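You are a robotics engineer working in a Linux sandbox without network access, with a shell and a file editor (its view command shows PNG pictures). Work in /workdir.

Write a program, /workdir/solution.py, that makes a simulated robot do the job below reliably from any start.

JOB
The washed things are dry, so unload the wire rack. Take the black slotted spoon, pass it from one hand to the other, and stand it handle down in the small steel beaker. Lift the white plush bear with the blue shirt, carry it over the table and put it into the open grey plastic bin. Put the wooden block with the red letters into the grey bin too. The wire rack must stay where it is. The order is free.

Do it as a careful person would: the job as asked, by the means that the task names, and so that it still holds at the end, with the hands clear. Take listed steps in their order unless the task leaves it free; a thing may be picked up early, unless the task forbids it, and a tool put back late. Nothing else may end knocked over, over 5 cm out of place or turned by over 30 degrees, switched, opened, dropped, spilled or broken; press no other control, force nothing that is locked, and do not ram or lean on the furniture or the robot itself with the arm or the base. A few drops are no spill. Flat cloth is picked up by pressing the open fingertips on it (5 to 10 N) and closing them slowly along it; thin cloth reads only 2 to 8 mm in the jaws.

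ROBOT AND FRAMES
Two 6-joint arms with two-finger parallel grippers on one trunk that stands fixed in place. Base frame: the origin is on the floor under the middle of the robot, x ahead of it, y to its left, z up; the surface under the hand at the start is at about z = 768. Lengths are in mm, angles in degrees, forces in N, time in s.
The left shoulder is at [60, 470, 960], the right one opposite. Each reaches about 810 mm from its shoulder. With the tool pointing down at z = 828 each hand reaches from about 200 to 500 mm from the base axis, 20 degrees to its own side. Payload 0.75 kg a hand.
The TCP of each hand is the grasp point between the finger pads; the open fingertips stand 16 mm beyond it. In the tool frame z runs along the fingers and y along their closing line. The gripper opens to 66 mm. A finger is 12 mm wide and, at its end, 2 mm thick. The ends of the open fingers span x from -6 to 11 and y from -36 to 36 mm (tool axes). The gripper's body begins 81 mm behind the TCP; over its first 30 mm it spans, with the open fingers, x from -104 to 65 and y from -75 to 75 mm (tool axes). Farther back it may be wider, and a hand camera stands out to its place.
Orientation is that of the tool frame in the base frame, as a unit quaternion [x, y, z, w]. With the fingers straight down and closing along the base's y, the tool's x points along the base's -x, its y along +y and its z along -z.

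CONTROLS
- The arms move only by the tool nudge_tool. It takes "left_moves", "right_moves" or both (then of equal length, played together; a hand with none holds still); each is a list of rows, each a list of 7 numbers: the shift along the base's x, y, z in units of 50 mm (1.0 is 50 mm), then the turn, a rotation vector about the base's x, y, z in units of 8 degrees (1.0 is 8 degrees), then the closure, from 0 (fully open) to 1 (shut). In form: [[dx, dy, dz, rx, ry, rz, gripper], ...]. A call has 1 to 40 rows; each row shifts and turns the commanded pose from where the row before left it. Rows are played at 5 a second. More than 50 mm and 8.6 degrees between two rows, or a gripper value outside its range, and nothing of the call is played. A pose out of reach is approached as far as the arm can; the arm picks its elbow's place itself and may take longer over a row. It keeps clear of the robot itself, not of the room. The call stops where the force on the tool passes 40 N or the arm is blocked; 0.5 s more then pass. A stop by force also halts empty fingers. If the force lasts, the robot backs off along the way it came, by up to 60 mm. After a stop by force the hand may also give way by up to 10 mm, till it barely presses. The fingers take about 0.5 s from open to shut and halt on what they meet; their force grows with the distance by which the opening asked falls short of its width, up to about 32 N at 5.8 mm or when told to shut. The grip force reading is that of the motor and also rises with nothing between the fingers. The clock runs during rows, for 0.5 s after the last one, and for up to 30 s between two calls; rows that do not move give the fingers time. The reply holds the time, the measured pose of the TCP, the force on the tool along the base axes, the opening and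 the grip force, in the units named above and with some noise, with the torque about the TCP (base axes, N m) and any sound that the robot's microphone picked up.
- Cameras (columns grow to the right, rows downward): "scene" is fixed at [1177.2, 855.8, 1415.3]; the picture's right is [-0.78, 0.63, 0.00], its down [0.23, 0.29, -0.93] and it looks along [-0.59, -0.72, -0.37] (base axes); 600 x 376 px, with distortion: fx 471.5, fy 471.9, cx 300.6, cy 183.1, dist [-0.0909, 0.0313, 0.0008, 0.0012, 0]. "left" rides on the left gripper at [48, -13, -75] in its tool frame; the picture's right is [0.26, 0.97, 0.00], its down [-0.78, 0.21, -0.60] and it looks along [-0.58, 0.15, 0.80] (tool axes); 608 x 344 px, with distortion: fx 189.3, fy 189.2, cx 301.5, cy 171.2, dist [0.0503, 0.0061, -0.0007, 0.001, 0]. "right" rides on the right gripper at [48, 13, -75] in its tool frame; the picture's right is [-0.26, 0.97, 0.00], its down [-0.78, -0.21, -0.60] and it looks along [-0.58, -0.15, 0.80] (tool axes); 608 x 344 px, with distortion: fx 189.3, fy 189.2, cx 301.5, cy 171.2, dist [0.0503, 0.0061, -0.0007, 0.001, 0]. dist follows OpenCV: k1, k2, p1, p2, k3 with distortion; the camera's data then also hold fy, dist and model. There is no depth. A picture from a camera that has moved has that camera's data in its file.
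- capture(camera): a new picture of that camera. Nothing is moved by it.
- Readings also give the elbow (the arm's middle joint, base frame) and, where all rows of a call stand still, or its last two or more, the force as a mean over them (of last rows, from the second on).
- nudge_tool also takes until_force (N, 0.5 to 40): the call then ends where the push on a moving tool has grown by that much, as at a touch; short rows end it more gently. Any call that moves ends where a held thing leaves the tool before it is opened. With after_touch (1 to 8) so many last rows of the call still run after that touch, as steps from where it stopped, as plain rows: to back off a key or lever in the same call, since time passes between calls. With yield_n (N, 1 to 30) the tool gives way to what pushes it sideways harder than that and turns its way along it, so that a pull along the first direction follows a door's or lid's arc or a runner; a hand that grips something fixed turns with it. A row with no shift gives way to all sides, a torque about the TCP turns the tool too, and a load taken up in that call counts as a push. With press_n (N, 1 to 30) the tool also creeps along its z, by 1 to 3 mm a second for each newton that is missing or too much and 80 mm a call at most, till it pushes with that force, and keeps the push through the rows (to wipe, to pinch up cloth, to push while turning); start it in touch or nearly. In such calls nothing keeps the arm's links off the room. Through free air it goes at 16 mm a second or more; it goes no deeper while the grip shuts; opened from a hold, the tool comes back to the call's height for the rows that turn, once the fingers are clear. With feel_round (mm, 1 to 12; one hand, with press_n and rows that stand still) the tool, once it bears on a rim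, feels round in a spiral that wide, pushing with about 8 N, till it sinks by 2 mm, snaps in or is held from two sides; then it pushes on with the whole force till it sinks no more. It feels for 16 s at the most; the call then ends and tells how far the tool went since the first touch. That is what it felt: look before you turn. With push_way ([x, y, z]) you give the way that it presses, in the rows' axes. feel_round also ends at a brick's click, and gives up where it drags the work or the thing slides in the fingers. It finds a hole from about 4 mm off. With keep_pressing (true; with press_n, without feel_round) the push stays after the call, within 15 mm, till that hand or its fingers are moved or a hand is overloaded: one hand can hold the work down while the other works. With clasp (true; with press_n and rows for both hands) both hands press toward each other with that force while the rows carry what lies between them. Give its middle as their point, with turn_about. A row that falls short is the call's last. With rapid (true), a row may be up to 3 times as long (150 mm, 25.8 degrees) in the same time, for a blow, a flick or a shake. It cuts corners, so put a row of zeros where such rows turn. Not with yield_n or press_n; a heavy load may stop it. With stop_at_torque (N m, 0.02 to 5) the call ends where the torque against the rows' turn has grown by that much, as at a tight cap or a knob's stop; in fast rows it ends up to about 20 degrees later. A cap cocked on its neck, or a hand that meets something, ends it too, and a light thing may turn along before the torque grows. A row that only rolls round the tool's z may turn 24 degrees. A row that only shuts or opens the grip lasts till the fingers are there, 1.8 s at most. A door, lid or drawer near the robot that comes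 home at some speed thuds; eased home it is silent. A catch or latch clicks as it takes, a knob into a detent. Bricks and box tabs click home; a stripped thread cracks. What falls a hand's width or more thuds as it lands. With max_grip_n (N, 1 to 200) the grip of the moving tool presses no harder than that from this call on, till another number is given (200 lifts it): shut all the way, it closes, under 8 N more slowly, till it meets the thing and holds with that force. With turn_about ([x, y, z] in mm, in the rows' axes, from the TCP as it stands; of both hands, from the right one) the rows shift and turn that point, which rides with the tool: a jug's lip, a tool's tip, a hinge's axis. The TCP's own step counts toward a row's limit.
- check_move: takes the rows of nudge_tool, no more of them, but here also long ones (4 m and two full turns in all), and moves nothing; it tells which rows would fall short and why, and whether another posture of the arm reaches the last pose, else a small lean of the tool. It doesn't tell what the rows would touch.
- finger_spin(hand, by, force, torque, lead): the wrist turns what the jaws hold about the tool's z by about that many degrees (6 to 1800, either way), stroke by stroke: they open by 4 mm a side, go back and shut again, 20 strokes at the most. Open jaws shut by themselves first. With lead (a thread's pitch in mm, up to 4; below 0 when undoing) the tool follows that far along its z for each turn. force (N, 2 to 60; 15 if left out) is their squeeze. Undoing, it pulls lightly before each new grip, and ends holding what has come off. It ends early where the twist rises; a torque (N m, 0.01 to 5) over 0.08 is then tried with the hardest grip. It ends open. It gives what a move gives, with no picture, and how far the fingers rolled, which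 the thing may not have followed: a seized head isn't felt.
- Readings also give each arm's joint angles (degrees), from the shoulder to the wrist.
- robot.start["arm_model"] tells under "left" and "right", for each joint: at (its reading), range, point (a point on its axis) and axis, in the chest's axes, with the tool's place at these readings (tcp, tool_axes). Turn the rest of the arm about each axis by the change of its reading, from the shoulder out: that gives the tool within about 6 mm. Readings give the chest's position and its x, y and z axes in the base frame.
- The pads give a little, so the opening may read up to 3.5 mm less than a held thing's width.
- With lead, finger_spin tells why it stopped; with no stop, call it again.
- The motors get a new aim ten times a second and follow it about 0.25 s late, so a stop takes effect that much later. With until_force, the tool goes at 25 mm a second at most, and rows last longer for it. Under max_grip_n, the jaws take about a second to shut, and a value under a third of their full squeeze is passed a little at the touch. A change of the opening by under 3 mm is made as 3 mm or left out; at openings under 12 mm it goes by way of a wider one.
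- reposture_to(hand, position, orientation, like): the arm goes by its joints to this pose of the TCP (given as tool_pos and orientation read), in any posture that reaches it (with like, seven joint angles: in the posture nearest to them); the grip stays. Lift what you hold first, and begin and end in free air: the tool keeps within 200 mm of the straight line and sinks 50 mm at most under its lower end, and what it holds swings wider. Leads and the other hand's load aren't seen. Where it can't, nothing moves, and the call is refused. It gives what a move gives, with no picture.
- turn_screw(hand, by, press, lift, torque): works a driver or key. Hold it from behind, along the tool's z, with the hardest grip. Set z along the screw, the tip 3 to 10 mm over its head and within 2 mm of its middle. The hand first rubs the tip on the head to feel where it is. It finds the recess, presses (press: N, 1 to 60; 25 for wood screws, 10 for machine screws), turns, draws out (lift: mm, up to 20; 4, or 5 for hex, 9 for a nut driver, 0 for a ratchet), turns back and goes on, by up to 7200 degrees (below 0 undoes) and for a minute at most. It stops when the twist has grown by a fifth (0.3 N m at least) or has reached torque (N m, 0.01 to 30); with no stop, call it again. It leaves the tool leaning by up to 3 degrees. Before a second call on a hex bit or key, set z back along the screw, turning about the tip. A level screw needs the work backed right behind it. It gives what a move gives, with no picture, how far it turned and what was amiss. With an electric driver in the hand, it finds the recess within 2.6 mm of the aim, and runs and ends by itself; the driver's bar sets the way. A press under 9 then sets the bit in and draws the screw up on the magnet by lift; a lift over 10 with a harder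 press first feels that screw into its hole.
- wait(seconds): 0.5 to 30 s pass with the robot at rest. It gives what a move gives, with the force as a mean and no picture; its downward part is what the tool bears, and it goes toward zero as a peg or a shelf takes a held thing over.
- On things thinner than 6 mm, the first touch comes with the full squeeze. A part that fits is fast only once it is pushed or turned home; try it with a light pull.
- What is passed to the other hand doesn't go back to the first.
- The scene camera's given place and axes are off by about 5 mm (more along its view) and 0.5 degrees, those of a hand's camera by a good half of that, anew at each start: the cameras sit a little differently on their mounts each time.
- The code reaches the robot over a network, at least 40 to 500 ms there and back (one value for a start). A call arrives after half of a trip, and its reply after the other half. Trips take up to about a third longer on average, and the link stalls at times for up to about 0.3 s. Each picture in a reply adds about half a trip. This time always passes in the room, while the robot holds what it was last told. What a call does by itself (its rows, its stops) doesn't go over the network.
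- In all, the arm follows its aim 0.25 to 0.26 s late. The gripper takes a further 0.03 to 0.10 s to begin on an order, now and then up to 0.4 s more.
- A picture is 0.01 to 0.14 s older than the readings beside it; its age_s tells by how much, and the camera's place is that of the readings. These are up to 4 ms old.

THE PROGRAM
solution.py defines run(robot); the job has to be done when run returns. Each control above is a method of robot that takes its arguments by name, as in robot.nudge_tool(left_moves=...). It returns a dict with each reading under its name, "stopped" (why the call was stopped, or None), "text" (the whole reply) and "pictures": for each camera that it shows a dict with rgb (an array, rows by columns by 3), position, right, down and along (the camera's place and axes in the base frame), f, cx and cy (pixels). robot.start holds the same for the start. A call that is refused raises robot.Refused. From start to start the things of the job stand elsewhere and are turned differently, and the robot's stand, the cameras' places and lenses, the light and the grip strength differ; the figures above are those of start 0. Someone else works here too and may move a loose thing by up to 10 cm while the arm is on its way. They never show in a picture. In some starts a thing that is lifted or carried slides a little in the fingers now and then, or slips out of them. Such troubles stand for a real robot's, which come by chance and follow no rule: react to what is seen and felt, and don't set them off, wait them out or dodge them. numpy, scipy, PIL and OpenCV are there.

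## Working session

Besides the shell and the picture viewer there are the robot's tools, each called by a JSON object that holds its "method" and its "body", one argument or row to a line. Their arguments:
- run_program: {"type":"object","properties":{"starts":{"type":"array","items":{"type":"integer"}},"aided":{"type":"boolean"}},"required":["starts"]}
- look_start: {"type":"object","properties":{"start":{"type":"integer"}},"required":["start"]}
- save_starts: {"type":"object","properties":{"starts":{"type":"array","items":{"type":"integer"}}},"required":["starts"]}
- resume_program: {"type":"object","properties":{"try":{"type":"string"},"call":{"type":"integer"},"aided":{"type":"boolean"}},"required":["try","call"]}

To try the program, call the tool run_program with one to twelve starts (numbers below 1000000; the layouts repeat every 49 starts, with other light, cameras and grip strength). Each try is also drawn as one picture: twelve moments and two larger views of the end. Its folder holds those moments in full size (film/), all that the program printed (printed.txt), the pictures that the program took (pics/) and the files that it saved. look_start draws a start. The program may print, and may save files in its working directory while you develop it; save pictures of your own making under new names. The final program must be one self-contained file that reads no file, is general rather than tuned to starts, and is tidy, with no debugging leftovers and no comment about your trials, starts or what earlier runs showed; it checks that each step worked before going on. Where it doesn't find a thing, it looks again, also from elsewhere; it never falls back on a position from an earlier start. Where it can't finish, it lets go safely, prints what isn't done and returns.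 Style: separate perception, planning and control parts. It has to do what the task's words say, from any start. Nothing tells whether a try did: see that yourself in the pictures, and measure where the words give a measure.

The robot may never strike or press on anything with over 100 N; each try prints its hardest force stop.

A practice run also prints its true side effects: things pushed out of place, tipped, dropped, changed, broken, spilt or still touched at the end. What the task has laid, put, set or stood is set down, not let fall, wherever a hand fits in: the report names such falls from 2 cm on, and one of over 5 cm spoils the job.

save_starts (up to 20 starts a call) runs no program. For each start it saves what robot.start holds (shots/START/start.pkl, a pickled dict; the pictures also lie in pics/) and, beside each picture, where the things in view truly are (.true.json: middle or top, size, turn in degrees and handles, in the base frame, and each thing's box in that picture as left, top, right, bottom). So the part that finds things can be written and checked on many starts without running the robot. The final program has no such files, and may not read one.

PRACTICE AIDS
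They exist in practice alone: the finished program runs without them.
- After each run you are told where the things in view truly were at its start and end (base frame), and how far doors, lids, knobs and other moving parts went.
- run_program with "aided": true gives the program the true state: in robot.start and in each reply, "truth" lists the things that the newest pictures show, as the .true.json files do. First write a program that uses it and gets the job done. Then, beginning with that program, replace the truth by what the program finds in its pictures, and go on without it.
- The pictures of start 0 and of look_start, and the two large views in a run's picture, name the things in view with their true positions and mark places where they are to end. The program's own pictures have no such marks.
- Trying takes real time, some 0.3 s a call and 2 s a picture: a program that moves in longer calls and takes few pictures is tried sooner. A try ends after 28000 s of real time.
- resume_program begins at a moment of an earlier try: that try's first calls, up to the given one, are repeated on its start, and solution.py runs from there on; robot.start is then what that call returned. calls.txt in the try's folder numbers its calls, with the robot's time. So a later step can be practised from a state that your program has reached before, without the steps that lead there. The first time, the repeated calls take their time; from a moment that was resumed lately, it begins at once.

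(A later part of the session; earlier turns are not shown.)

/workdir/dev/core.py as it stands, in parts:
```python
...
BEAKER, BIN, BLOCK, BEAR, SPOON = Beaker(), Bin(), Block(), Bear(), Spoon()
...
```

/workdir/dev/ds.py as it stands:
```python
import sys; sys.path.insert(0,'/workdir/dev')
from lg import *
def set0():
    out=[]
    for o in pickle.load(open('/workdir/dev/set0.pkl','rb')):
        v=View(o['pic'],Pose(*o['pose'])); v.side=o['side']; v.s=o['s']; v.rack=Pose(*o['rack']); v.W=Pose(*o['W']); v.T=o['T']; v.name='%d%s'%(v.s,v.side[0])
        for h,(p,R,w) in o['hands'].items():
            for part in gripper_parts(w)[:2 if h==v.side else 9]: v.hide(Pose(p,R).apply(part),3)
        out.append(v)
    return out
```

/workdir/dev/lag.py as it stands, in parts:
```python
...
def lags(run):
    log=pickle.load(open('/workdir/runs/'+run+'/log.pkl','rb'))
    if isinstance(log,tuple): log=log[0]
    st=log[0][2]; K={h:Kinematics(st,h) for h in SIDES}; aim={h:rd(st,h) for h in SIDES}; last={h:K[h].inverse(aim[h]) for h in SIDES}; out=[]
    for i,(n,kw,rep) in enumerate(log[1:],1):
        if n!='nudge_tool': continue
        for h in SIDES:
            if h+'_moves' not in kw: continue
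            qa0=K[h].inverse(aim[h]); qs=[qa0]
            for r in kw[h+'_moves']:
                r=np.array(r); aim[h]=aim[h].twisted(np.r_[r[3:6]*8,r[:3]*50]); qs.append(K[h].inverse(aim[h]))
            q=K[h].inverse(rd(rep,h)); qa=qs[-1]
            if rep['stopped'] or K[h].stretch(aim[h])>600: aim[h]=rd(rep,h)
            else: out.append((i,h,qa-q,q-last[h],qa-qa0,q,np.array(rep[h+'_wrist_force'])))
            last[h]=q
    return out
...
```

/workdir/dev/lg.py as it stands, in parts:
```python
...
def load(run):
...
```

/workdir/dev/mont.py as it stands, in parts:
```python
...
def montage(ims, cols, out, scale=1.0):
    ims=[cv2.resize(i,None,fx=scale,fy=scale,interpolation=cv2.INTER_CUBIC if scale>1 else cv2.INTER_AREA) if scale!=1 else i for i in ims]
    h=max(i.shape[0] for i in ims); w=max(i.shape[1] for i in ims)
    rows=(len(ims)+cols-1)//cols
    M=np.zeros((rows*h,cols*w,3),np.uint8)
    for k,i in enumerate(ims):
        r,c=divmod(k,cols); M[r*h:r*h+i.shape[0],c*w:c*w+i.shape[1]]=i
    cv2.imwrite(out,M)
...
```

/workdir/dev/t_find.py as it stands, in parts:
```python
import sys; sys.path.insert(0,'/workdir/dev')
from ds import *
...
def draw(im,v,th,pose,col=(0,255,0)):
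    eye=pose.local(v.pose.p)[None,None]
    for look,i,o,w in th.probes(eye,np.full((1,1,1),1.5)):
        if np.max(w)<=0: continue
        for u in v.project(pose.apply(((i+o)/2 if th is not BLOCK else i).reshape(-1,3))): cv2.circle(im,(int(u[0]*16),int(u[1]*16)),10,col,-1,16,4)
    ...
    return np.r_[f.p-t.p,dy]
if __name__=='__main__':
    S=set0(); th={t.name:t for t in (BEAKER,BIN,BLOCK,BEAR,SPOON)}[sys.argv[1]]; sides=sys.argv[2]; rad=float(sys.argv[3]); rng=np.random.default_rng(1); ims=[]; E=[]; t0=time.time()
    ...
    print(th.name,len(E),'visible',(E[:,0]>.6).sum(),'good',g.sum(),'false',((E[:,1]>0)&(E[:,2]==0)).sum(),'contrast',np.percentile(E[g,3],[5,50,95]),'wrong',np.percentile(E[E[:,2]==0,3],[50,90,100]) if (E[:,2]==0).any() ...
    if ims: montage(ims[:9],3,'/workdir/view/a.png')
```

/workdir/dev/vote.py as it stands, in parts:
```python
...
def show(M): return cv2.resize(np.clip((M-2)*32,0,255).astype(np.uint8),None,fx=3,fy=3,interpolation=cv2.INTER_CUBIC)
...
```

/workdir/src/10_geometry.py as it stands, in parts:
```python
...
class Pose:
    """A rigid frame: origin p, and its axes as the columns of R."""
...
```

{"method": "run_program", "body": {
  "starts": [1,0],
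  "aided": true
}}

```text
start 1: the program ran to its end; ended at 385 s after 162 calls; force stops 0; side effects: plush toy is still touched; picture: runs/008_start1/film.png
truly, at the start (base frame, mm): slotted spoon middle [291.0, -96.0, 779.0], turned -84.0 degrees; steel beaker top [497.0, 245.0, 771.0], turned -177.0 degrees; plush toy middle [476.0, -174.0, 802.0]; grey toy bin top [426.0, -551.0, 772.0], turned 142.0 degrees; letter block middle [482.0, -35.0, 785.0], turned -90.0 degrees; wire rack middle [422.0, -115.0, 823.0], turned -91.0 degrees; steel beaker middle [497.0, 245.0, 818.0], turned -177.0 degrees; grey toy bin middle [426.0, -551.0, 805.0], turned 142.0 degrees
truly, at the end (base frame, mm): slotted spoon middle [291.0, -96.0, 779.0], turned -84.0 degrees; steel beaker top [497.0, 245.0, 771.0], turned -177.0 degrees; plush toy middle [384.0, -27.0, 948.0]; grey toy bin top [426.0, -551.0, 772.0], turned 142.0 degrees; letter block middle [482.0, -35.0, 785.0], turned -90.0 degrees; wire rack middle [422.0, -115.0, 823.0], turned -91.0 degrees; steel beaker middle [497.0, 245.0, 818.0], turned -177.0 degrees
truly, parts that move: latch of network plug A turns from 0 (shut) to 4 (open) degrees: -0 at the start, -0 to -0 on the way, -0 at the end
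]
  [121 277s] spot bin c 0.19 s 0.18 NO [ 338.7 -463.1  843. ] err [-66.9  41.9   0.   38.7]
Trouble: the bin is not to be seen
  [121 277s] look right cost 8.1 gap 40 [ -3  77  75  -7  91 -99] z [  4 -20 -98]
  [123 279s] spot bin c 0.15 s 0.18 NO [ 336.2 -503.5  843. ] err [-69.5   1.5   0.   39.1]
  [123 279s] look right cost 7.9 gap 40 [-18  76  79   5  89 -53] z [   0    0 -100]
  [125 284s] spot bin c 0.43 s 0.29 NO [ 405.1 -313.2  843. ] err [ -0.6 191.8   0.  -52.1]
  [125 284s] look right cost 7.4 gap 40 [-24  71  72  15  97  61] z [ -4  20 -98]
  [128 296s] spot bin c 0.05 s 0.36 NO [ 632.9 -626.4  843. ] err [ 227.2 -121.4    0.    19.4]
  [128 296s] look right cost 7.5 gap 40 [ -9  72  66   5  98 136] z [   0    0 -100]
  [130 300s] spot bin c 0.18 s 0.20 NO [ 343.5 -212.6  843. ] err [-62.2 292.4   0.   39.9]
Trouble: the bin is not to be seen
  [130 300s] take the spoon over left cost 0.3 gap 40 [ -48   67  103 -101   26   20] z [ 21 -87 -44]
  [138 328s] held spoon c 0.35 s 0.18 NO [367.9   6.8 948.7] err [ 97.8  57.6 175.3 -58.2] change [ -2.3 -17.8  -5. ] tip [111.7  -0.4  17.7] tilt 52/99
Trouble: the spoon is not to be seen in the right hand
  [138 328s] take the spoon over left cost 0.3 gap 40 [ -48   67  103 -101   26   20] z [ 21 -87 -44]
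  [144 342s] held spoon c 0.34 s 0.18 NO [367.4   7.3 947.4] err [ 97.2  58.2 173.9 -58.2] change [ -2.4 -16.8  -5.1] tip [111.8  -0.7  16. ] tilt 54/99
Trouble: the spoon is not to be seen in the right hand
  [144 342s] take the spoon over left cost 0.3 gap 40 [ -48   67  103 -101   26   20] z [ 21 -87 -44]
  [150 356s] held spoon c 0.35 s 0.18 NO [367.8   7.3 947.1] err [ 97.6  58.3 173.7 -58.4] change [ -2.4 -16.8  -4.8] tip [112.3  -0.1  15.8] tilt 53/99
Trouble: the spoon is not to be seen in the right hand
  [150 356s] take the spoon over left cost 0.3 gap 40 [ -48   67  103 -100   26   20] z [ 21 -87 -44]
  [156 370s] held spoon c 0.34 s 0.18 NO [367.1   7.8 946.8] err [ 96.9  58.8 173.4 -58.2] change [ -2.3 -16.4  -5.1] tip [111.7  -0.4  15.2] tilt 54/99
Trouble: the spoon is not to be seen in the right hand
  [156 370s] take the spoon over left cost 0.3 gap 40 [ -48   67  103 -101   26   20] z [ 21 -87 -44]
  [162 384s] held spoon c 0.35 s 0.18 NO [367.1   8.3 946.8] err [ 97.   59.3 173.4 -58.4] change [ -2.4 -16.7  -4.9] tip [111.5  -0.2  15.6] tilt 54/99
Trouble: the spoon is not to be seen in the right hand
Not done: bear into the bin, block into the bin, spoon into the beaker
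cpu 39 s

start 0: the program ran to its end; ended at 279 s after 109 calls; force stops 0; side effects: slotted spoon is still touched; picture: runs/008_start0/film.png
truly, at the start (base frame, mm): slotted spoon middle [341.0, -96.0, 779.0], turned -84.0 degrees; steel beaker top [426.0, 205.0, 771.0], turned 82.0 degrees; plush toy middle [526.0, -174.0, 802.0]; grey toy bin top [567.0, -461.0, 772.0], turned -147.0 degrees; letter block middle [532.0, -35.0, 785.0], turned -90.0 degrees; steel beaker middle [426.0, 205.0, 818.0], turned 82.0 degrees; wire rack middle [472.0, -115.0, 823.0], turned -91.0 degrees; grey toy bin middle [567.0, -461.0, 805.0], turned -147.0 degrees
truly, at the end (base frame, mm): slotted spoon middle [361.0, 38.0, 941.0], turned -163.0 degrees; steel beaker top [426.0, 205.0, 771.0], turned 82.0 degrees; plush toy middle [542.0, -455.0, 801.0]; letter block middle [655.0, -451.0, 789.0], turned -150.0 degrees; wire rack middle [470.0, -118.0, 823.0], turned -90.0 degrees; steel beaker middle [426.0, 205.0, 818.0], turned 82.0 degrees
truly, parts that move: latch of network plug A turns from 0 (shut) to 4 (open) degrees: -0 at the start, -0 to -0 on the way, -0 at the end
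ck [664.0, -456.0, 801.0] -> [664.0, -450.0, 789.0] -145.0 0
    [56] TRUTH letter block [664.0, -450.0, 789.0] -> [655.0, -451.0, 789.0] -150.0 0
  [59 158s] spot block c 0.62 s 1.00 sure [ 642.6 -471.2  783.8] err [ 5.1  0.2 -5.2 -0.4]
  [61 164s] spot beaker c 0.48 s 1.00 NO [416.9 190.  868. ] err [-1.   2.2  0.   0. ]
  [63 168s] spot beaker c 0.93 s 1.00 sure [417.5 189.3 868. ] err [-0.5  1.4  0.   0. ]
  [66 176s] spot spoon c 0.60 s 0.97 sure [ 334.9 -112.2  781.5] err [ 2.2 -0.8  6.3  1.7]
  [66 176s] take the spoon right cost 0.3 gap 17 [  46   32   59    7   67 -146] z [-14   4 -99]
  [68 182s] confirm spoon c 0.50 s 1.00 sure [ 341.5 -110.8  781.1] err [8.8 0.5 6.  1.2]
  [71 185s] confirm spoon c 0.54 s 1.00 sure [ 345.3 -110.8  781. ] err [12.6  0.5  5.8  0.5]
  [72 189s] eased right [-0.   0.   0.1 -1.6 -0.6  0.9] F [ 0.9 -0.5  5.4]
  [73 191s] took right width 8.2 [-51.7   0.   16. ]
    [74] TRUTH wire rack [472.0, -115.0, 823.0] -> [470.0, -118.0, 823.0] -90.0 0
  [75 197s] take the spoon over left cost 0.1 gap 40 [-31  68 104 -87  52  22] z [ -3 -90 -44]
  [81 212s] held spoon c 0.43 s 1.48 NO [361.1  25.8 922.6] err [ 3.   3.5 -5.9 -1.5] change [-3.3 11.6  1.3] tip [30.5 -2.5 -7.8] tilt 82/77
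Trouble: the spoon is not to be seen in the right hand
  [83 217s] take the spoon over left cost 0.1 gap 40 [-31  69 104 -88  51  22] z [ -3 -90 -44]
  [89 230s] held spoon c 0.41 s 1.50 NO [356.   23.7 923.4] err [ 3.   4.3 -6.2 -1.5] change [-2.8 11.8  0.8] tip [30.4 -0.7 -8.5] tilt 82/77
Trouble: the spoon is not to be seen in the right hand
  [91 235s] take the spoon over left cost 0.1 gap 40 [-31  69 105 -88  51  22] z [ -3 -90 -44]
  [97 248s] held spoon c 0.40 s 1.49 NO [355.8  24.9 926.7] err [ 2.7  5.4 -4.7 -1.7] change [-2.2 11.1  0.4] tip [29.7  0.  -8.9] tilt 82/77
Trouble: the spoon is not to be seen in the right hand
  [97 248s] take the spoon over left cost 0.1 gap 40 [-32  69 105 -88  51  22] z [ -3 -90 -44]
  [103 263s] held spoon c 0.41 s 1.50 NO [354.7  24.2 929.9] err [ 2.6  4.7 -4.5 -1.3] change [-2.9 10.6  0.4] tip [30.6  0.4 -8.7] tilt 81/77
Trouble: the spoon is not to be seen in the right hand
  [103 263s] take the spoon over left cost 0.1 gap 40 [-32  69 105 -89  50  22] z [ -3 -90 -44]
  [109 278s] held spoon c 0.42 s 1.49 NO [354.1  23.4 931.3] err [ 3.2  5.  -5.2 -1.1] change [-5.8 11.   1.2] tip [30.9  0.6 -9.3] tilt 81/77
Trouble: the spoon is not to be seen in the right hand
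Not done: spoon into the beaker
cpu 24 s
```

```bash
cd /workdir && head -42 runs/008_start1/printed.txt | cut -c1-170; echo; head -48 runs/008_start0/printed.txt | cut -c1-170
cat > dev/show.py <<'E'
# show.py run event-index... : pictures that a sighting used, with the fit drawn
import sys; sys.path.insert(0,'/workdir/dev')
from t_find import *
TH={t.name:t for t in (BEAKER,BIN,BLOCK,BEAR,SPOON)}
def events(run): return pickle.load(open('/workdir/runs/'+run+'/log.pkl','rb'))[2]
def used(e,V):
    k=e['view']; vs=[V[k]]
    while k>0 and V[k-1].n==V[k].n-1 and len(vs)<3: k-=1; vs.insert(0,V[k])
    return vs
def tile(v,th,pose,label,mask=True):
    im=cv2.cvtColor(v.rgb,4).copy()
    if mask:
        cs,_=cv2.findContours((v.clear<.5).astype(np.uint8),cv2.RETR_LIST,cv2.CHAIN_APPROX_NONE); cv2.drawContours(im,cs,-1,(200,120,0),1)
    if th: draw(im,v,th,pose)
    cv2.putText(im,label,(3,338),0,.5,(0,255,255)); return im[:344] if im.shape[0]<=344 else im[16:360]
if __name__=='__main__':
    ims=[]
    for a in sys.argv[1:]:
        if 'start' in a: run=a; log,V=load(run); E=events(run); continue
        n=int(a); es=[e for e in E if e['n']==n]
        if not es: v=[v for v in V if v.n==n][0]; ims.append(tile(v,None,None,'%d %s'%(n,v.side))); continue
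        for v in used(es[0],V):
            im=tile(v,TH[es[0]['thing']],Pose(*es[0]['pose']),'%d %s'%(v.n,v.side))
            ims.append(im)
    montage(ims,3,'/workdir/view/a.png')
E
python dev/show.py 008_start0 81 61 66 68 71
```

```text
  [4 14s] hint bin c 0.29 s 2.63 NO [ 408.  -500.5  843. ] err [2.4 4.5 0.  2. ]
  [4 14s] hint beaker c 0.16 s 4.18 NO [ 355.4 -197.4  868. ] err [-119.5 -488.6    0.     0. ]
  [4 14s] hint bear c 0.57 s 3.80 sure [ 451.8 -125.6  805.5] err [-3.   2.2  3.5  6.2]
  [4 14s] hint block c 0.16 s 4.53 NO [461.6  12.6 783.8] err [ 1.1  1.5 -1.2  1.7]
  [4 14s] hint spoon c 0.41 s 3.18 NO [271.4 -50.6 774.4] err [-2.8  0.  -1.3 -0.6]
  [6 34s] spot bin c 0.76 s 0.90 sure [ 407.  -504.6  843. ] err [1.3 0.4 0.  1. ]
  [8 38s] spot bear c 0.80 s 1.00 sure [ 454.9 -127.6  805.3] err [0.1 0.2 3.3 1.5]
  [8 38s] take the bear right cost 0.9 gap 13 [ 36  42  74  -2  49 -14] z [ 19   5 -98]
  [11 44s] confirm bear c 0.73 s 0.90 sure [ 457.9 -127.2  806.6] err [ 3.   0.7  4.6 -0.9]
  [14 47s] confirm bear c 0.72 s 0.82 sure [ 457.7 -128.4  807.1] err [ 2.9 -0.6  5.1 -5.8]
    [15] stopped: stopped in row 7 (right hand): the force on the tool changed by as much as was asked; the commanded pose now lies on the row's line, as far along as t
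  [17 53s] eased right [-0.   0.3  0.2 -1.2  0.3 -0. ] F [-5.5 -3.2 -1.1]
  [18 55s] took right width 10.3 [ 5.7 -1.1  1.2]
  [20 60s] set the bear down right cost 0.3 gap 22 [ -9  63 112  -1  35  31] z [ 12  -7 -99]
  [25 68s] spot bin c 0.24 s 1.82 NO [ 403.  -520.8  843. ] err [ -2.7 -15.8   0.    1. ]
  [25 68s] look right cost 8.1 gap 40 [-23  67  73  12  96  42] z [-10  18 -98]
  [27 71s] spot bin c 0.19 s 0.06 NO [ 415.  -503.8  843. ] err [ 9.3  1.2  0.  -1.8]
  [27 71s] look right cost 7.8 gap 40 [-23  85  91  15  81 120] z [ 16  13 -98]
  [29 78s] spot bin c 0.24 s 0.08 NO [ 476.9 -502.5  843. ] err [71.3  2.5  0.  85. ]
  [29 78s] look right cost 7.5 gap 40 [ 10  83  90 -10  85  96] z [  4 -25 -97]
  [31 82s] spot bin c 0.08 s 0.03 NO [ 439.7 -440.6  843. ] err [34.  64.4  0.  39.7]
  [31 82s] look right cost 7.7 gap 40 [ -7  79  61   5 110  78] z [   0    0 -100]
  [33 86s] spot bin c 0.06 s 0.37 NO [ 689.7 -632.2  843. ] err [ 284.  -127.2    0.   -72.8]
Trouble: the bin is not to be seen
  [33 86s] set the bear down right cost 0.4 gap 22 [ -9  62 112  -1  35  30] z [ 12  -7 -99]
  [38 92s] spot bin c 0.25 s 1.81 NO [ 403.3 -520.9  843. ] err [ -2.4 -15.9   0.    1. ]
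  [38 92s] look right cost 8.1 gap 40 [-23  67  73  12  96  42] z [-10  18 -98]
  [40 95s] spot bin c 0.18 s 0.06 NO [ 415.5 -504.7  843. ] err [ 9.8  0.3  0.  -1.3]
  [40 95s] look right cost 7.8 gap 40 [-23  85  91  15  81 120] z [ 16  13 -98]
  [42 103s] spot bin c 0.23 s 0.08 NO [ 426.1 -505.4  843. ] err [20.5 -0.4  0.  -4.5]
  [42 103s] look right cost 7.5 gap 40 [ 10  83  90 -10  85  96] z [  4 -25 -97]
  [44 107s] spot bin c 0.06 s 0.02 NO [ 424.  -560.4  843. ] err [ 18.3 -55.4   0.  -88.3]
  [44 107s] look right cost 7.7 gap 40 [ -7  79  61   5 110  78] z [   0    0 -100]
  [46 111s] spot bin c 0.06 s 0.37 NO [ 691.3 -636.4  843. ] err [ 285.6 -131.4    0.   -72.7]
Trouble: the bin is not to be seen
  [46 111s] set the bear down right cost 0.4 gap 22 [ -9  62 112  -1  35  30] z [ 12  -7 -99]
  [51 117s] spot bin c 0.25 s 1.82 NO [ 403.1 -520.8  843. ] err [ -2.6 -15.8   0.    1. ]
  [51 117s] look right cost 8.1 gap 40 [-23  67  73  12  96  42] z [-10  18 -98]
  [53 121s] spot bin c 0.19 s 0.06 NO [ 418.7 -548.7  843. ] err [ 13.  -43.7   0.   86.5]
  [53 121s] look right cost 7.8 gap 40 [-23  85  91  15  81 120] z [ 16  13 -98]
  [55 128s] spot bin c 0.25 s 0.08 NO [ 414.9 -508.2  843. ] err [ 9.3 -3.2  0.   0.8]
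  [55 128s] look right cost 7.5 gap 40 [ 10  83  90 -10  85  96] z [  4 -25 -97]

  [4 15s] hint bin c 0.56 s 2.65 sure [ 553.1 -482.4  843. ] err [ 3.7 -2.3  0.   0.2]
  [4 15s] hint beaker c 0.32 s 2.21 NO [414.1 190.3 868. ] err [-3.9  2.5  0.   0. ]
  [4 15s] hint bear c 0.53 s 3.83 sure [ 511.1 -193.5  805.3] err [-1.4 -1.   3.3  2.1]
  [4 15s] hint block c 0.12 s 3.00 NO [521.2 -52.2 783.6] err [ 0.7  1.5 -1.4 -0.5]
  [4 15s] hint spoon c 0.51 s 4.13 sure [ 332.1 -111.5  776. ] err [-1.2  0.2  0.3  0. ]
  [6 36s] spot bin c 0.64 s 0.90 sure [ 551.5 -478.5  843. ] err [ 2.1  1.5  0.  -1. ]
  [8 40s] spot bear c 0.86 s 1.00 sure [ 510.1 -192.   807.4] err [-2.5  0.5  5.4 -1.6]
  [8 40s] take the bear right cost 0.5 gap 15 [ 33  39  70   2  42 -26] z [ 22  18 -96]
  [11 47s] confirm bear c 0.71 s 0.94 sure [ 515.  -193.4  808. ] err [ 2.5 -0.9  6.  -4.4]
  [14 50s] confirm bear c 0.67 s 0.82 sure [ 514.  -194.2  807.7] err [ 1.4 -1.7  5.7 -4.3]
    [15] TRUTH plush toy [526.0, -174.0, 802.0] -> [528.0, -169.0, 800.0] None None
  [16 55s] eased right [ 0.  -0.   0.2  1.  -0.   0.3] F [-16.3 -10.9   2.8]
    [17] TRUTH plush toy [529.0, -169.0, 800.0] -> [532.0, -170.0, 801.0] None None
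  [17 58s] took right width 10.6 [6.5 1.1 1.6]
  [19 64s] set the bear down right cost 0.2 gap 21 [  0  46  81   4  47 -39] z [ 12   8 -99]
  [24 71s] spot bin c 0.49 s 1.89 sure [ 553.3 -483.6  843. ] err [ 3.9 -3.6  0.  -0.7]
  [26 78s] eased right [ 0.1 -0.7  0.  -0.4  2.1  1.4] F [-4.5 -0.4  8.2]
    [28] TRUTH plush toy [545.0, -455.0, 801.0] -> [542.0, -455.0, 801.0] None None
  [31 88s] spot bear c 0.74 s 1.00 sure [ 527.3 -477.3  804.6] err [ 2.8 -3.5  3.6  4.1]
  [33 97s] spot bin c 0.75 s 0.90 sure [ 554.  -480.2  843. ] err [ 4.5 -0.1  0.  -0. ]
  [35 102s] spot block c 0.48 s 1.00 sure [518.  -52.7 785.2] err [-2.5  1.   0.2  2.3]
  [35 102s] take the block right cost 1.3 gap 11 [  43   24   44    1   46 -144] z [ 26  28 -92]
  [39 114s] confirm block c 0.41 s 1.00 sure [520.9 -53.  784.8] err [ 0.4  0.6 -0.2  1.7]
  [42 118s] confirm block c 0.77 s 1.00 sure [521.1 -51.8 783.3] err [ 0.6  1.9 -1.7  0.4]
  [44 123s] eased right [-0.2 -0.1  0.   0.4  0.2 -0. ] F [-21.5 -22.    3.2]
    [45] TRUTH letter block [532.0, -35.0, 785.0] -> [531.0, -31.0, 788.0] -86.0 10
  [45 125s] took right width 33.6 [ 0.4  0.  12. ]
  [47 131s] set the block down right cost 3.8 gap 6 [   0   26   44    5   61 -123] z [ 18  10 -98]
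  [52 142s] spot bin c 0.50 s 2.12 sure [ 551.7 -481.6  843. ] err [ 2.2 -1.5  0.   0.3]
  [54 149s] eased right [-0.1 -0.5  0.1  0.5 -1.3  0.1] F [-25.9  -1.2   2. ]
    [55] TRUTH letter block [664.0, -456.0, 801.0] -> [664.0, -450.0, 789.0] -145.0 0
    [56] TRUTH letter block [664.0, -450.0, 789.0] -> [655.0, -451.0, 789.0] -150.0 0
  [59 158s] spot block c 0.62 s 1.00 sure [ 642.6 -471.2  783.8] err [ 5.1  0.2 -5.2 -0.4]
  [61 164s] spot beaker c 0.48 s 1.00 NO [416.9 190.  868. ] err [-1.   2.2  0.   0. ]
  [63 168s] spot beaker c 0.93 s 1.00 sure [417.5 189.3 868. ] err [-0.5  1.4  0.   0. ]
  [66 176s] spot spoon c 0.60 s 0.97 sure [ 334.9 -112.2  781.5] err [ 2.2 -0.8  6.3  1.7]
  [66 176s] take the spoon right cost 0.3 gap 17 [  46   32   59    7   67 -146] z [-14   4 -99]
  [68 182s] confirm spoon c 0.50 s 1.00 sure [ 341.5 -110.8  781.1] err [8.8 0.5 6.  1.2]
  [71 185s] confirm spoon c 0.54 s 1.00 sure [ 345.3 -110.8  781. ] err [12.6  0.5  5.8  0.5]
  [72 189s] eased right [-0.   0.   0.1 -1.6 -0.6  0.9] F [ 0.9 -0.5  5.4]
  [73 191s] took right width 8.2 [-51.7   0.   16. ]
    [74] TRUTH wire rack [472.0, -115.0, 823.0] -> [470.0, -118.0, 823.0] -90.0 0
  [75 197s] take the spoon over left cost 0.1 gap 40 [-31  68 104 -87  52  22] z [ -3 -90 -44]
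  [81 212s] held spoon c 0.43 s 1.48 NO [361.1  25.8 922.6] err [ 3.   3.5 -5.9 -1.5] change [-3.3 11.6  1.3] tip [30.5 -2.5 -7.8] tilt 82/77
Trouble: the spoon is not to be seen in the right hand
  [83 217s] take the spoon over left cost 0.1 gap 40 [-31  69 104 -88  51  22] z [ -3 -90 -44]
  [89 230s] held spoon c 0.41 s 1.50 NO [356.   23.7 923.4] err [ 3.   4.3 -6.2 -1.5] change [-2.8 11.8  0.8] tip [30.4 -0.7 -8.5] tilt 82/77
Trouble: the spoon is not to be seen in the right hand
```

View /workdir/view/a.png

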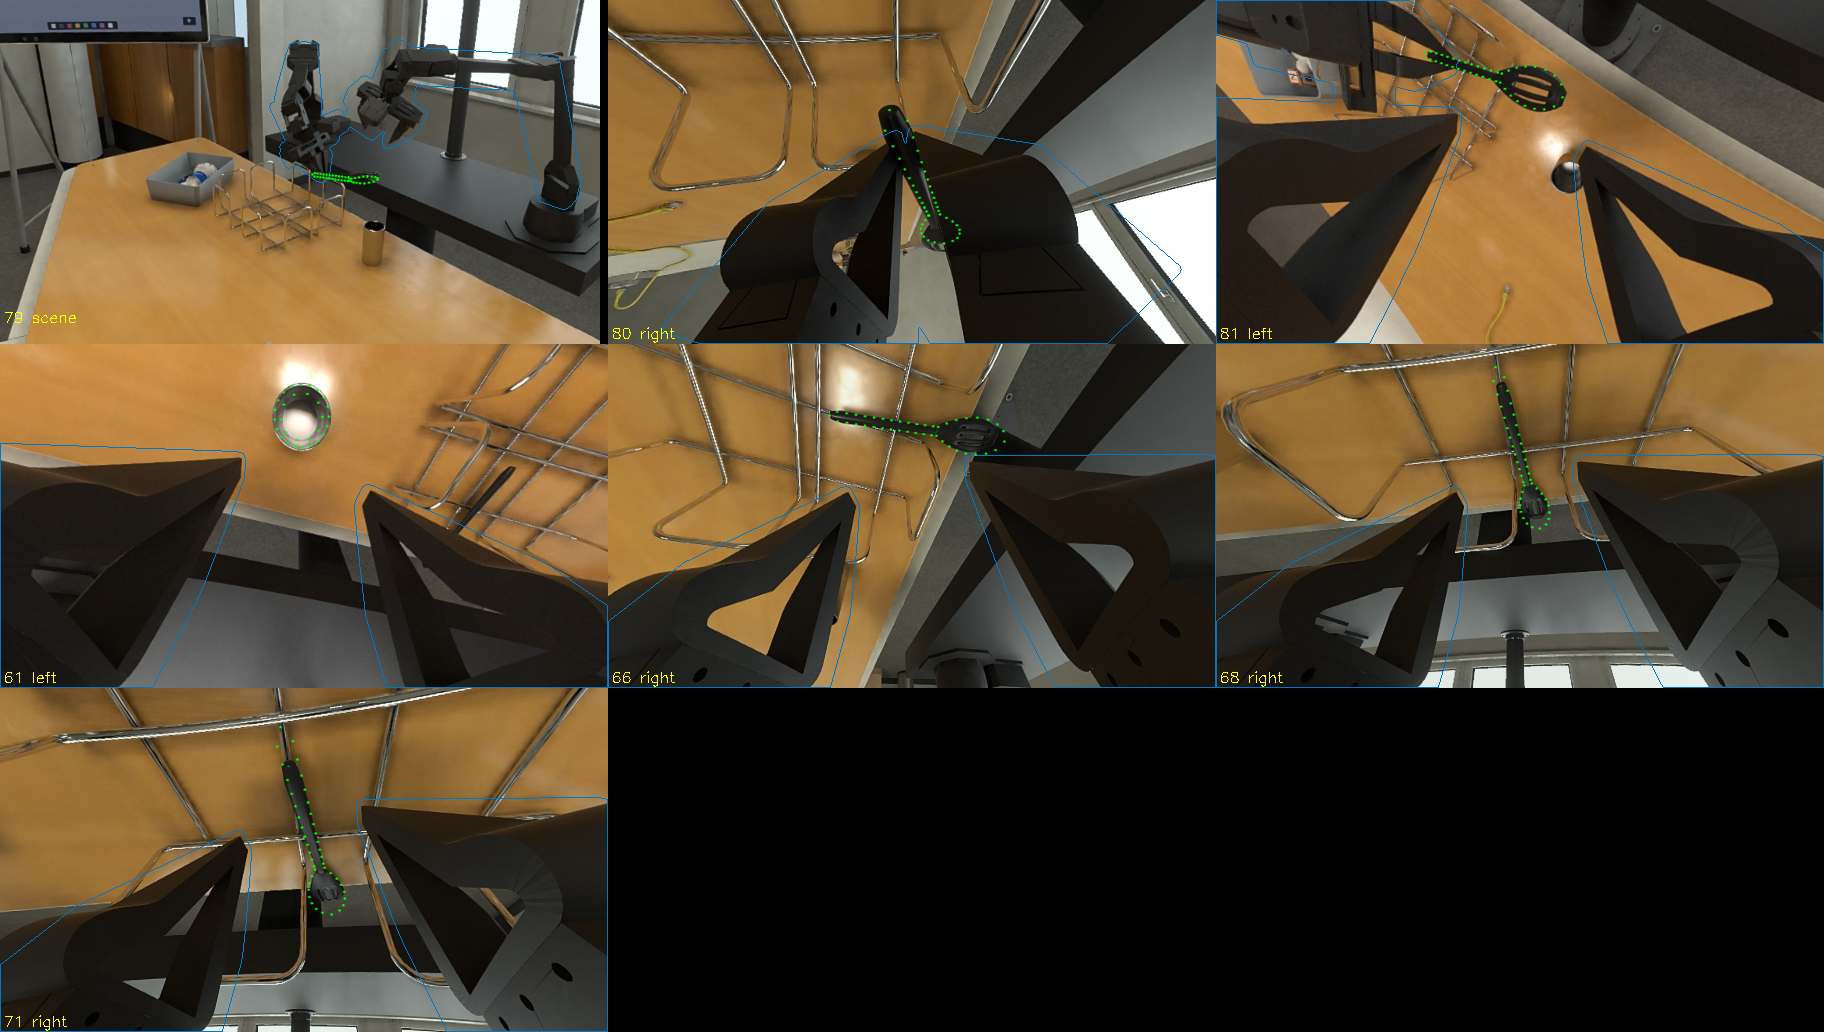

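```bash
cd /workdir && ls -la . src dev runs && wc -l src/* dev/*.py && cat src/00_head.py src/10_geometry.py src/15_shapes.py
```

```text
.:
total 108
drwxr-xr-x  9 agent agent  4096 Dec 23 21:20 .
drwxr-xr-x 22 root  root   4096 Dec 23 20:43 ..
drwxr-xr-x  3 agent agent  4096 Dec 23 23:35 dev
drwxr-xr-x  2 agent agent  4096 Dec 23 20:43 pics
drwxr-xr-x  9 agent agent  4096 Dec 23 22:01 runs
drwxr-xr-x 62 agent agent  4096 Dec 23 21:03 shots
-rw-r--r--  1 agent agent 70786 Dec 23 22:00 solution.py
drwxr-xr-x  2 agent agent  4096 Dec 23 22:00 src
drwxr-xr-x  3 agent agent  4096 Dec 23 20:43 start0
drwxr-xr-x  2 agent agent  4096 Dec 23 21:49 view

dev:
total 174892
drwxr-xr-x 3 agent agent      4096 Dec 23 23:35 .
drwxr-xr-x 9 agent agent      4096 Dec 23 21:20 ..
drwxr-xr-x 2 agent agent      4096 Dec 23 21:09 __pycache__
-rw-r--r-- 1 agent agent      1047 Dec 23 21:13 ba.py
-rw-r--r-- 1 agent agent   5272400 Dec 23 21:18 bear.npy
-rwxr-xr-x 1 agent agent       334 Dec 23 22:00 build.sh
-rw-r--r-- 1 agent agent      2054 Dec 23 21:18 carve.py
-rw-r--r-- 1 agent agent     65972 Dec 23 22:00 core.py
-rw-r--r-- 1 agent agent       487 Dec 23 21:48 ds.py
-rw-r--r-- 1 agent agent      1996 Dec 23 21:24 ex2.py
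-rw-r--r-- 1 agent agent      4764 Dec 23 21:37 ex3.py
-rw-r--r-- 1 agent agent      2093 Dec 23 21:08 explore_head.py
-rw-r--r-- 1 agent agent      2002 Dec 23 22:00 fake.py
-rw-r--r-- 1 agent agent  42586189 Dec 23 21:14 fits.pkl
-rw-r--r-- 1 agent agent      1753 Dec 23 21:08 geo.py
-rw-r--r-- 1 agent agent      1893 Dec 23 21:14 kfit.py
-rw-r--r-- 1 agent agent      1530 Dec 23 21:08 kin.py
-rw-r--r-- 1 agent agent      1656 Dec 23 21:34 lag.py
-rw-r--r-- 1 agent agent      1473 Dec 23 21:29 lg.py
-rw-r--r-- 1 agent agent      4835 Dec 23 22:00 logwrap.py
-rw-r--r-- 1 agent agent       794 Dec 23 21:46 mkset.py
-rw-r--r-- 1 agent agent       751 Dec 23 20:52 mont.py
-rw-r--r-- 1 agent agent      5703 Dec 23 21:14 rackfit.py
-rw-r--r-- 1 agent agent 116179785 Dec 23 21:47 set0.pkl
-rw-r--r-- 1 agent agent       583 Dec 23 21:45 sheet.py
-rw-r--r-- 1 agent agent      1253 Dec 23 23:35 show.py
-rw-r--r-- 1 agent agent   6912128 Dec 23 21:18 spoon.npy
-rw-r--r-- 1 agent agent      2360 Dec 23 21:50 t_find.py
-rw-r--r-- 1 agent agent      1071 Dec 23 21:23 t_rack.py
-rw-r--r-- 1 agent agent       638 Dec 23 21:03 tab.py
-rw-r--r-- 1 agent agent      2272 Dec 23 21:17 tips.py
-rw-r--r-- 1 agent agent   7932272 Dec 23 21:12 vote.npy
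-rw-r--r-- 1 agent agent      1507 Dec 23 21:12 vote.py

runs:
total 36
drwxr-xr-x 9 agent agent 4096 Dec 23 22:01 .
drwxr-xr-x 9 agent agent 4096 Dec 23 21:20 ..
drwxr-xr-x 4 agent agent 4096 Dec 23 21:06 004_start0
drwxr-xr-x 4 agent agent 4096 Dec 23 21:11 005_start1
drwxr-xr-x 4 agent agent 4096 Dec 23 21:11 005_start9
drwxr-xr-x 4 agent agent 4096 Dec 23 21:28 006_start36
drwxr-xr-x 4 agent agent 4096 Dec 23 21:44 007_start0
drwxr-xr-x 4 agent agent 4096 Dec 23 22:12 008_start0
drwxr-xr-x 4 agent agent 4096 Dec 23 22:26 008_start1

src:
total 84
drwxr-xr-x 2 agent agent  4096 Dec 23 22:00 .
drwxr-xr-x 9 agent agent  4096 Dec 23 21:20 ..
-rw-r--r-- 1 agent agent   762 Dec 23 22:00 00_head.py
-rw-r--r-- 1 agent agent  4345 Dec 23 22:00 10_geometry.py
-rw-r--r-- 1 agent agent  2879 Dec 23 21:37 15_shapes.py
-rw-r--r-- 1 agent agent 16185 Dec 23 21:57 20_view.py
-rw-r--r-- 1 agent agent 11978 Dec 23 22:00 25_things.py
-rw-r--r-- 1 agent agent 10722 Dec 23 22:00 30_plan.py
-rw-r--r-- 1 agent agent  8008 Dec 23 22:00 40_control.py
-rw-r--r-- 1 agent agent 11072 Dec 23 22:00 50_job.py
    20 src/00_head.py
   114 src/10_geometry.py
    57 src/15_shapes.py
   320 src/20_view.py
   240 src/25_things.py
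   189 src/30_plan.py
   172 src/40_control.py
   247 src/50_job.py
    20 dev/ba.py
    32 dev/carve.py
  1361 dev/core.py
    10 dev/ds.py
    35 dev/ex2.py
    76 dev/ex3.py
    41 dev/explore_head.py
    36 dev/fake.py
    33 dev/geo.py
    34 dev/kfit.py
    27 dev/kin.py
    32 dev/lag.py
    22 dev/lg.py
    72 dev/logwrap.py
    16 dev/mkset.py
    15 dev/mont.py
   102 dev/rackfit.py
    11 dev/sheet.py
    25 dev/show.py
    34 dev/t_find.py
    18 dev/t_rack.py
    12 dev/tab.py
    34 dev/tips.py
    24 dev/vote.py
  3481 total
"""Unload the wire rack: bear and block into the grey bin, spoon by way of both hands into the beaker.

The parts: geometry, shapes of the things, perception, planning, control, and the job itself.
Lengths are in mm, angles in degrees. The arms' readings are off by some degrees, so each picture
that shows the rack also calibrates them; all places are kept in a frame that is fixed to the rack
and lies close to the base frame.
"""
from functools import cached_property
from itertools import product

import cv2
import numpy as np
from scipy.optimize import least_squares
from scipy.spatial import ConvexHull
from scipy.spatial.transform import Rotation

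TABLE, TABLE_FRONT = 768.0, 200.0
UP = np.array([0.0, 0.0, 1.0])
SIDES = ("right", "left")
OPENING = 66.0


# ---------------------------------------------------------------- geometry

def unit(v):
    v = np.asarray(v, float)
    return v / (np.linalg.norm(v, axis=-1, keepdims=True) + 1e-12)


def norm(v):
    return float(np.linalg.norm(v))


def turn(rotvec):
    """Rotation matrix of a rotation vector in degrees."""
    return cv2.Rodrigues(np.radians(np.asarray(rotvec, float)))[0]


def heading(yaw):
    return np.array([np.cos(np.radians(yaw)), np.sin(np.radians(yaw)), 0.0])


def yaw_of(v):
    return float(np.degrees(np.arctan2(v[1], v[0])))


def flat(v):
    return np.array([v[0], v[1], 0.0])


def at_height(v, z):
    return np.array([v[0], v[1], z], float)


def grid(*axes):
    """All combinations of the given values, one a row."""
    return np.stack(np.meshgrid(*axes, indexing="ij"), -1).reshape(-1, len(axes)).astype(float)


def hand_axes(yaw=0.0, lean=0.0, roll=0.0):
    """Tool axes with the fingers down, then leaning toward the heading yaw and rolled sideways."""
    return turn(yaw * UP) @ turn([0, -lean, 0]) @ turn([roll, 0, 0]) @ np.diag([-1.0, 1.0, -1.0])


class Pose:
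    """A rigid frame: origin p, and its axes as the columns of R."""

    def __init__(self, p=(0, 0, 0), R=np.eye(3)):
        self.p, self.R = np.array(p, float), np.array(R, float)

    def __matmul__(self, other):
        return Pose(self.apply(other.p), self.R @ other.R)

    def inv(self):
        return Pose(-self.p @ self.R, self.R.T)

    def apply(self, points):
        return np.asarray(points, float) @ self.R.T + self.p

    def local(self, points):
        return (np.asarray(points, float) - self.p) @ self.R

    def shifted(self, step):
        return Pose(self.p + step, self.R)

    def twisted(self, twist, pivot=None):
        """This frame turned by twist[:3] about the pivot (or its origin), then shifted by twist[3:]."""
        pivot, R = self.p if pivot is None else pivot, turn(twist[:3])
        return Pose(pivot + R @ (self.p - pivot) + twist[3:], R @ self.R)

    def minus(self, other):
        """The twist that takes the other frame to this one."""
        return np.r_[Rotation.from_matrix(self.R @ other.R.T).as_rotvec(degrees=True), self.p - other.p]

    def toward(self, other, share):
        return self.twisted(other.minus(self) * share)


class Kinematics:
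    """One arm with its elbow up. Joints: waist, upper arm's rise, elbow, forearm roll, wrist bend, spin."""

    def __init__(self, start, side):
        model = start["arm_model"][side]
        points = np.array(model["point"], float)
        self.shoulder = points[1] + start["chest position"]
        self.upper, self.fore = norm(points[3] - points[1]), norm(points[5] - points[3])
        self.hand = norm(model["tcp"] - points[5])

    def links(self, pose):
        """The ends of the upper arm and of the forearm."""
        waist, rise = self.inverse(pose)[:2]
        elbow = self.shoulder + self.upper * turn(waist * UP) @ turn([0, -rise, 0])[:, 0]
        return np.array([[self.shoulder, elbow], [elbow, pose.p - self.hand * pose.R[:, 2]]])

    def forward(self, q):
        waist = turn(q[0] * UP)
        upper, fore = waist @ turn([0, -q[1], 0]), waist @ turn([0, q[2] - q[1], 0])
        hand = fore @ turn([q[3], 0, 0]) @ turn([0, q[4], 0]) @ turn([q[5], 0, 0])
        p = self.shoulder + self.upper * upper[:, 0] + self.fore * fore[:, 0] + self.hand * hand[:, 0]
        return Pose(p, np.c_[-hand[:, 2], hand[:, 1], hand[:, 0]])

    def inverse(self, pose):
        """Joint angles for a pose; beyond its reach the arm points there, stretched."""
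        wrist = pose.p - self.hand * pose.R[:, 2] - self.shoulder
        a, b, d = self.upper, self.fore, norm(wrist)
        at_shoulder, at_wrist = np.degrees(np.arccos(np.clip(
            [(a * a + d * d - b * b) / (2 * a * d), (b * b + d * d - a * a) / (2 * b * d)], -1, 1)))
        waist, rise = yaw_of(wrist), np.degrees(np.arcsin(wrist[2] / d))
        fore = turn(waist * UP) @ turn([0, at_wrist - rise, 0])
        z = pose.R[:, 2] @ fore
        roll, bend = np.degrees([np.arctan2(z[1], -z[2]), np.arccos(np.clip(z[0], -1, 1))])
        y = pose.R[:, 1] @ fore @ turn([roll, 0, 0]) @ turn([0, bend, 0])
        return np.array([waist, rise + at_shoulder, at_shoulder + at_wrist, roll, bend,
                         np.degrees(np.arctan2(y[2], y[1]))])


# ---------------------------------------------------------------- shapes

def bent_wire(corners, radii, step):
    """Points and tangents along a closed wire with right-angled, rounded corners."""
    corners, out = np.array(corners, float), []
    for i, (here, r) in enumerate(zip(corners, radii)):
        after, r_after = corners[(i + 1) % len(radii)], radii[(i + 1) % len(radii)]
        u, v = unit(here - corners[i - 1]), unit(after - here)
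        count = max(1, round(1.6 * r / step))
        for t in (np.arange(count) + 0.5) / count * np.pi / 2:
            out.append((here + r * (u * (np.sin(t) - 1) + v * (1 - np.cos(t))), u * np.cos(t) + v * np.sin(t)))
        length = norm(after - here) - r - r_after
        count = round(length / step)
        out += [(here + v * (r + length * (k + 0.5) / count), v) for k in range(count)]
    return out


def rack_wires(step):
    """The rack: two loops of wire each way, their ends bent up. The origin is its middle, on the table."""
    out = []
    for order, half, inner, outer, low in (((0, 1, 2), 143.7, 32.1, 118.8, 2.5), ((1, 0, 2), 161.0, 12.0, 98.5, 7.2)):
        for sign in (-1, 1):
            a, b, top = sign * inner, sign * outer, 108.0
            corners = np.array([(half, a, low), (half, a, top), (half, b, top), (half, b, low),
                                (-half, b, low), (-half, b, top), (-half, a, top), (-half, a, low)])
            out += bent_wire(corners[:, order], [5, 17.5, 17.5, 5] * 2, step)
    return np.array([o[0] for o in out]), np.array([o[1] for o in out])


RACK_POINTS, RACK_TANGENTS = rack_wires(9.0)


def camera_mount(side):
    """Where a hand's camera is meant to sit, in the tool frame."""
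    s = 1 if side == "right" else -1
    axes = np.array([[-0.2561 * s, 0.9667, 0], [-0.7757, -0.2056 * s, -0.5967], [-0.5768, -0.1528 * s, 0.8025]])
    return Pose([48.2, 13.0 * s, -75.0], Rotation.from_matrix(axes.T).as_matrix())


def fingertip_outline(sign, width):
    """A fingertip as its camera sees it: a long edge, the two corners, the other long edge (tool frame)."""
    points = np.array([[14, 11.5, -9], [9, 0, 16], [-1.5, 0, 16], [-10.7, 2.6, -9]])
    return (points + [0, width / 2, 0]) * [1, sign, 1]


def gripper_parts(width):
    """Convex pieces that cover a gripper, each as its corners in the tool frame; the fingers come first."""
    finger = np.r_[grid([-1.5, 9], [0, 3], [16]), grid([-11, 14], [0, 12], [-9]), grid([-21, 20], [0, 33], [-36, -64])]
    fingers = [(finger + [0, width / 2, 0]) * [1, sign, 1] for sign in (-1, 1)]
    rail, bracket = grid([-36, 28], [-80, 80], [-64, -100]), grid([-116, 0], [-32, 32], [-90, -135])
    wrist, camera = grid([-32, 32], [-32, 32], [-100, -225]), grid([20, 65], [-28, 28], [-66, -111])
    return fingers + [rail, bracket, wrist, camera]


PAD = np.array([3.0, 0.0, 5.0])  # the middle of the finger pads
```

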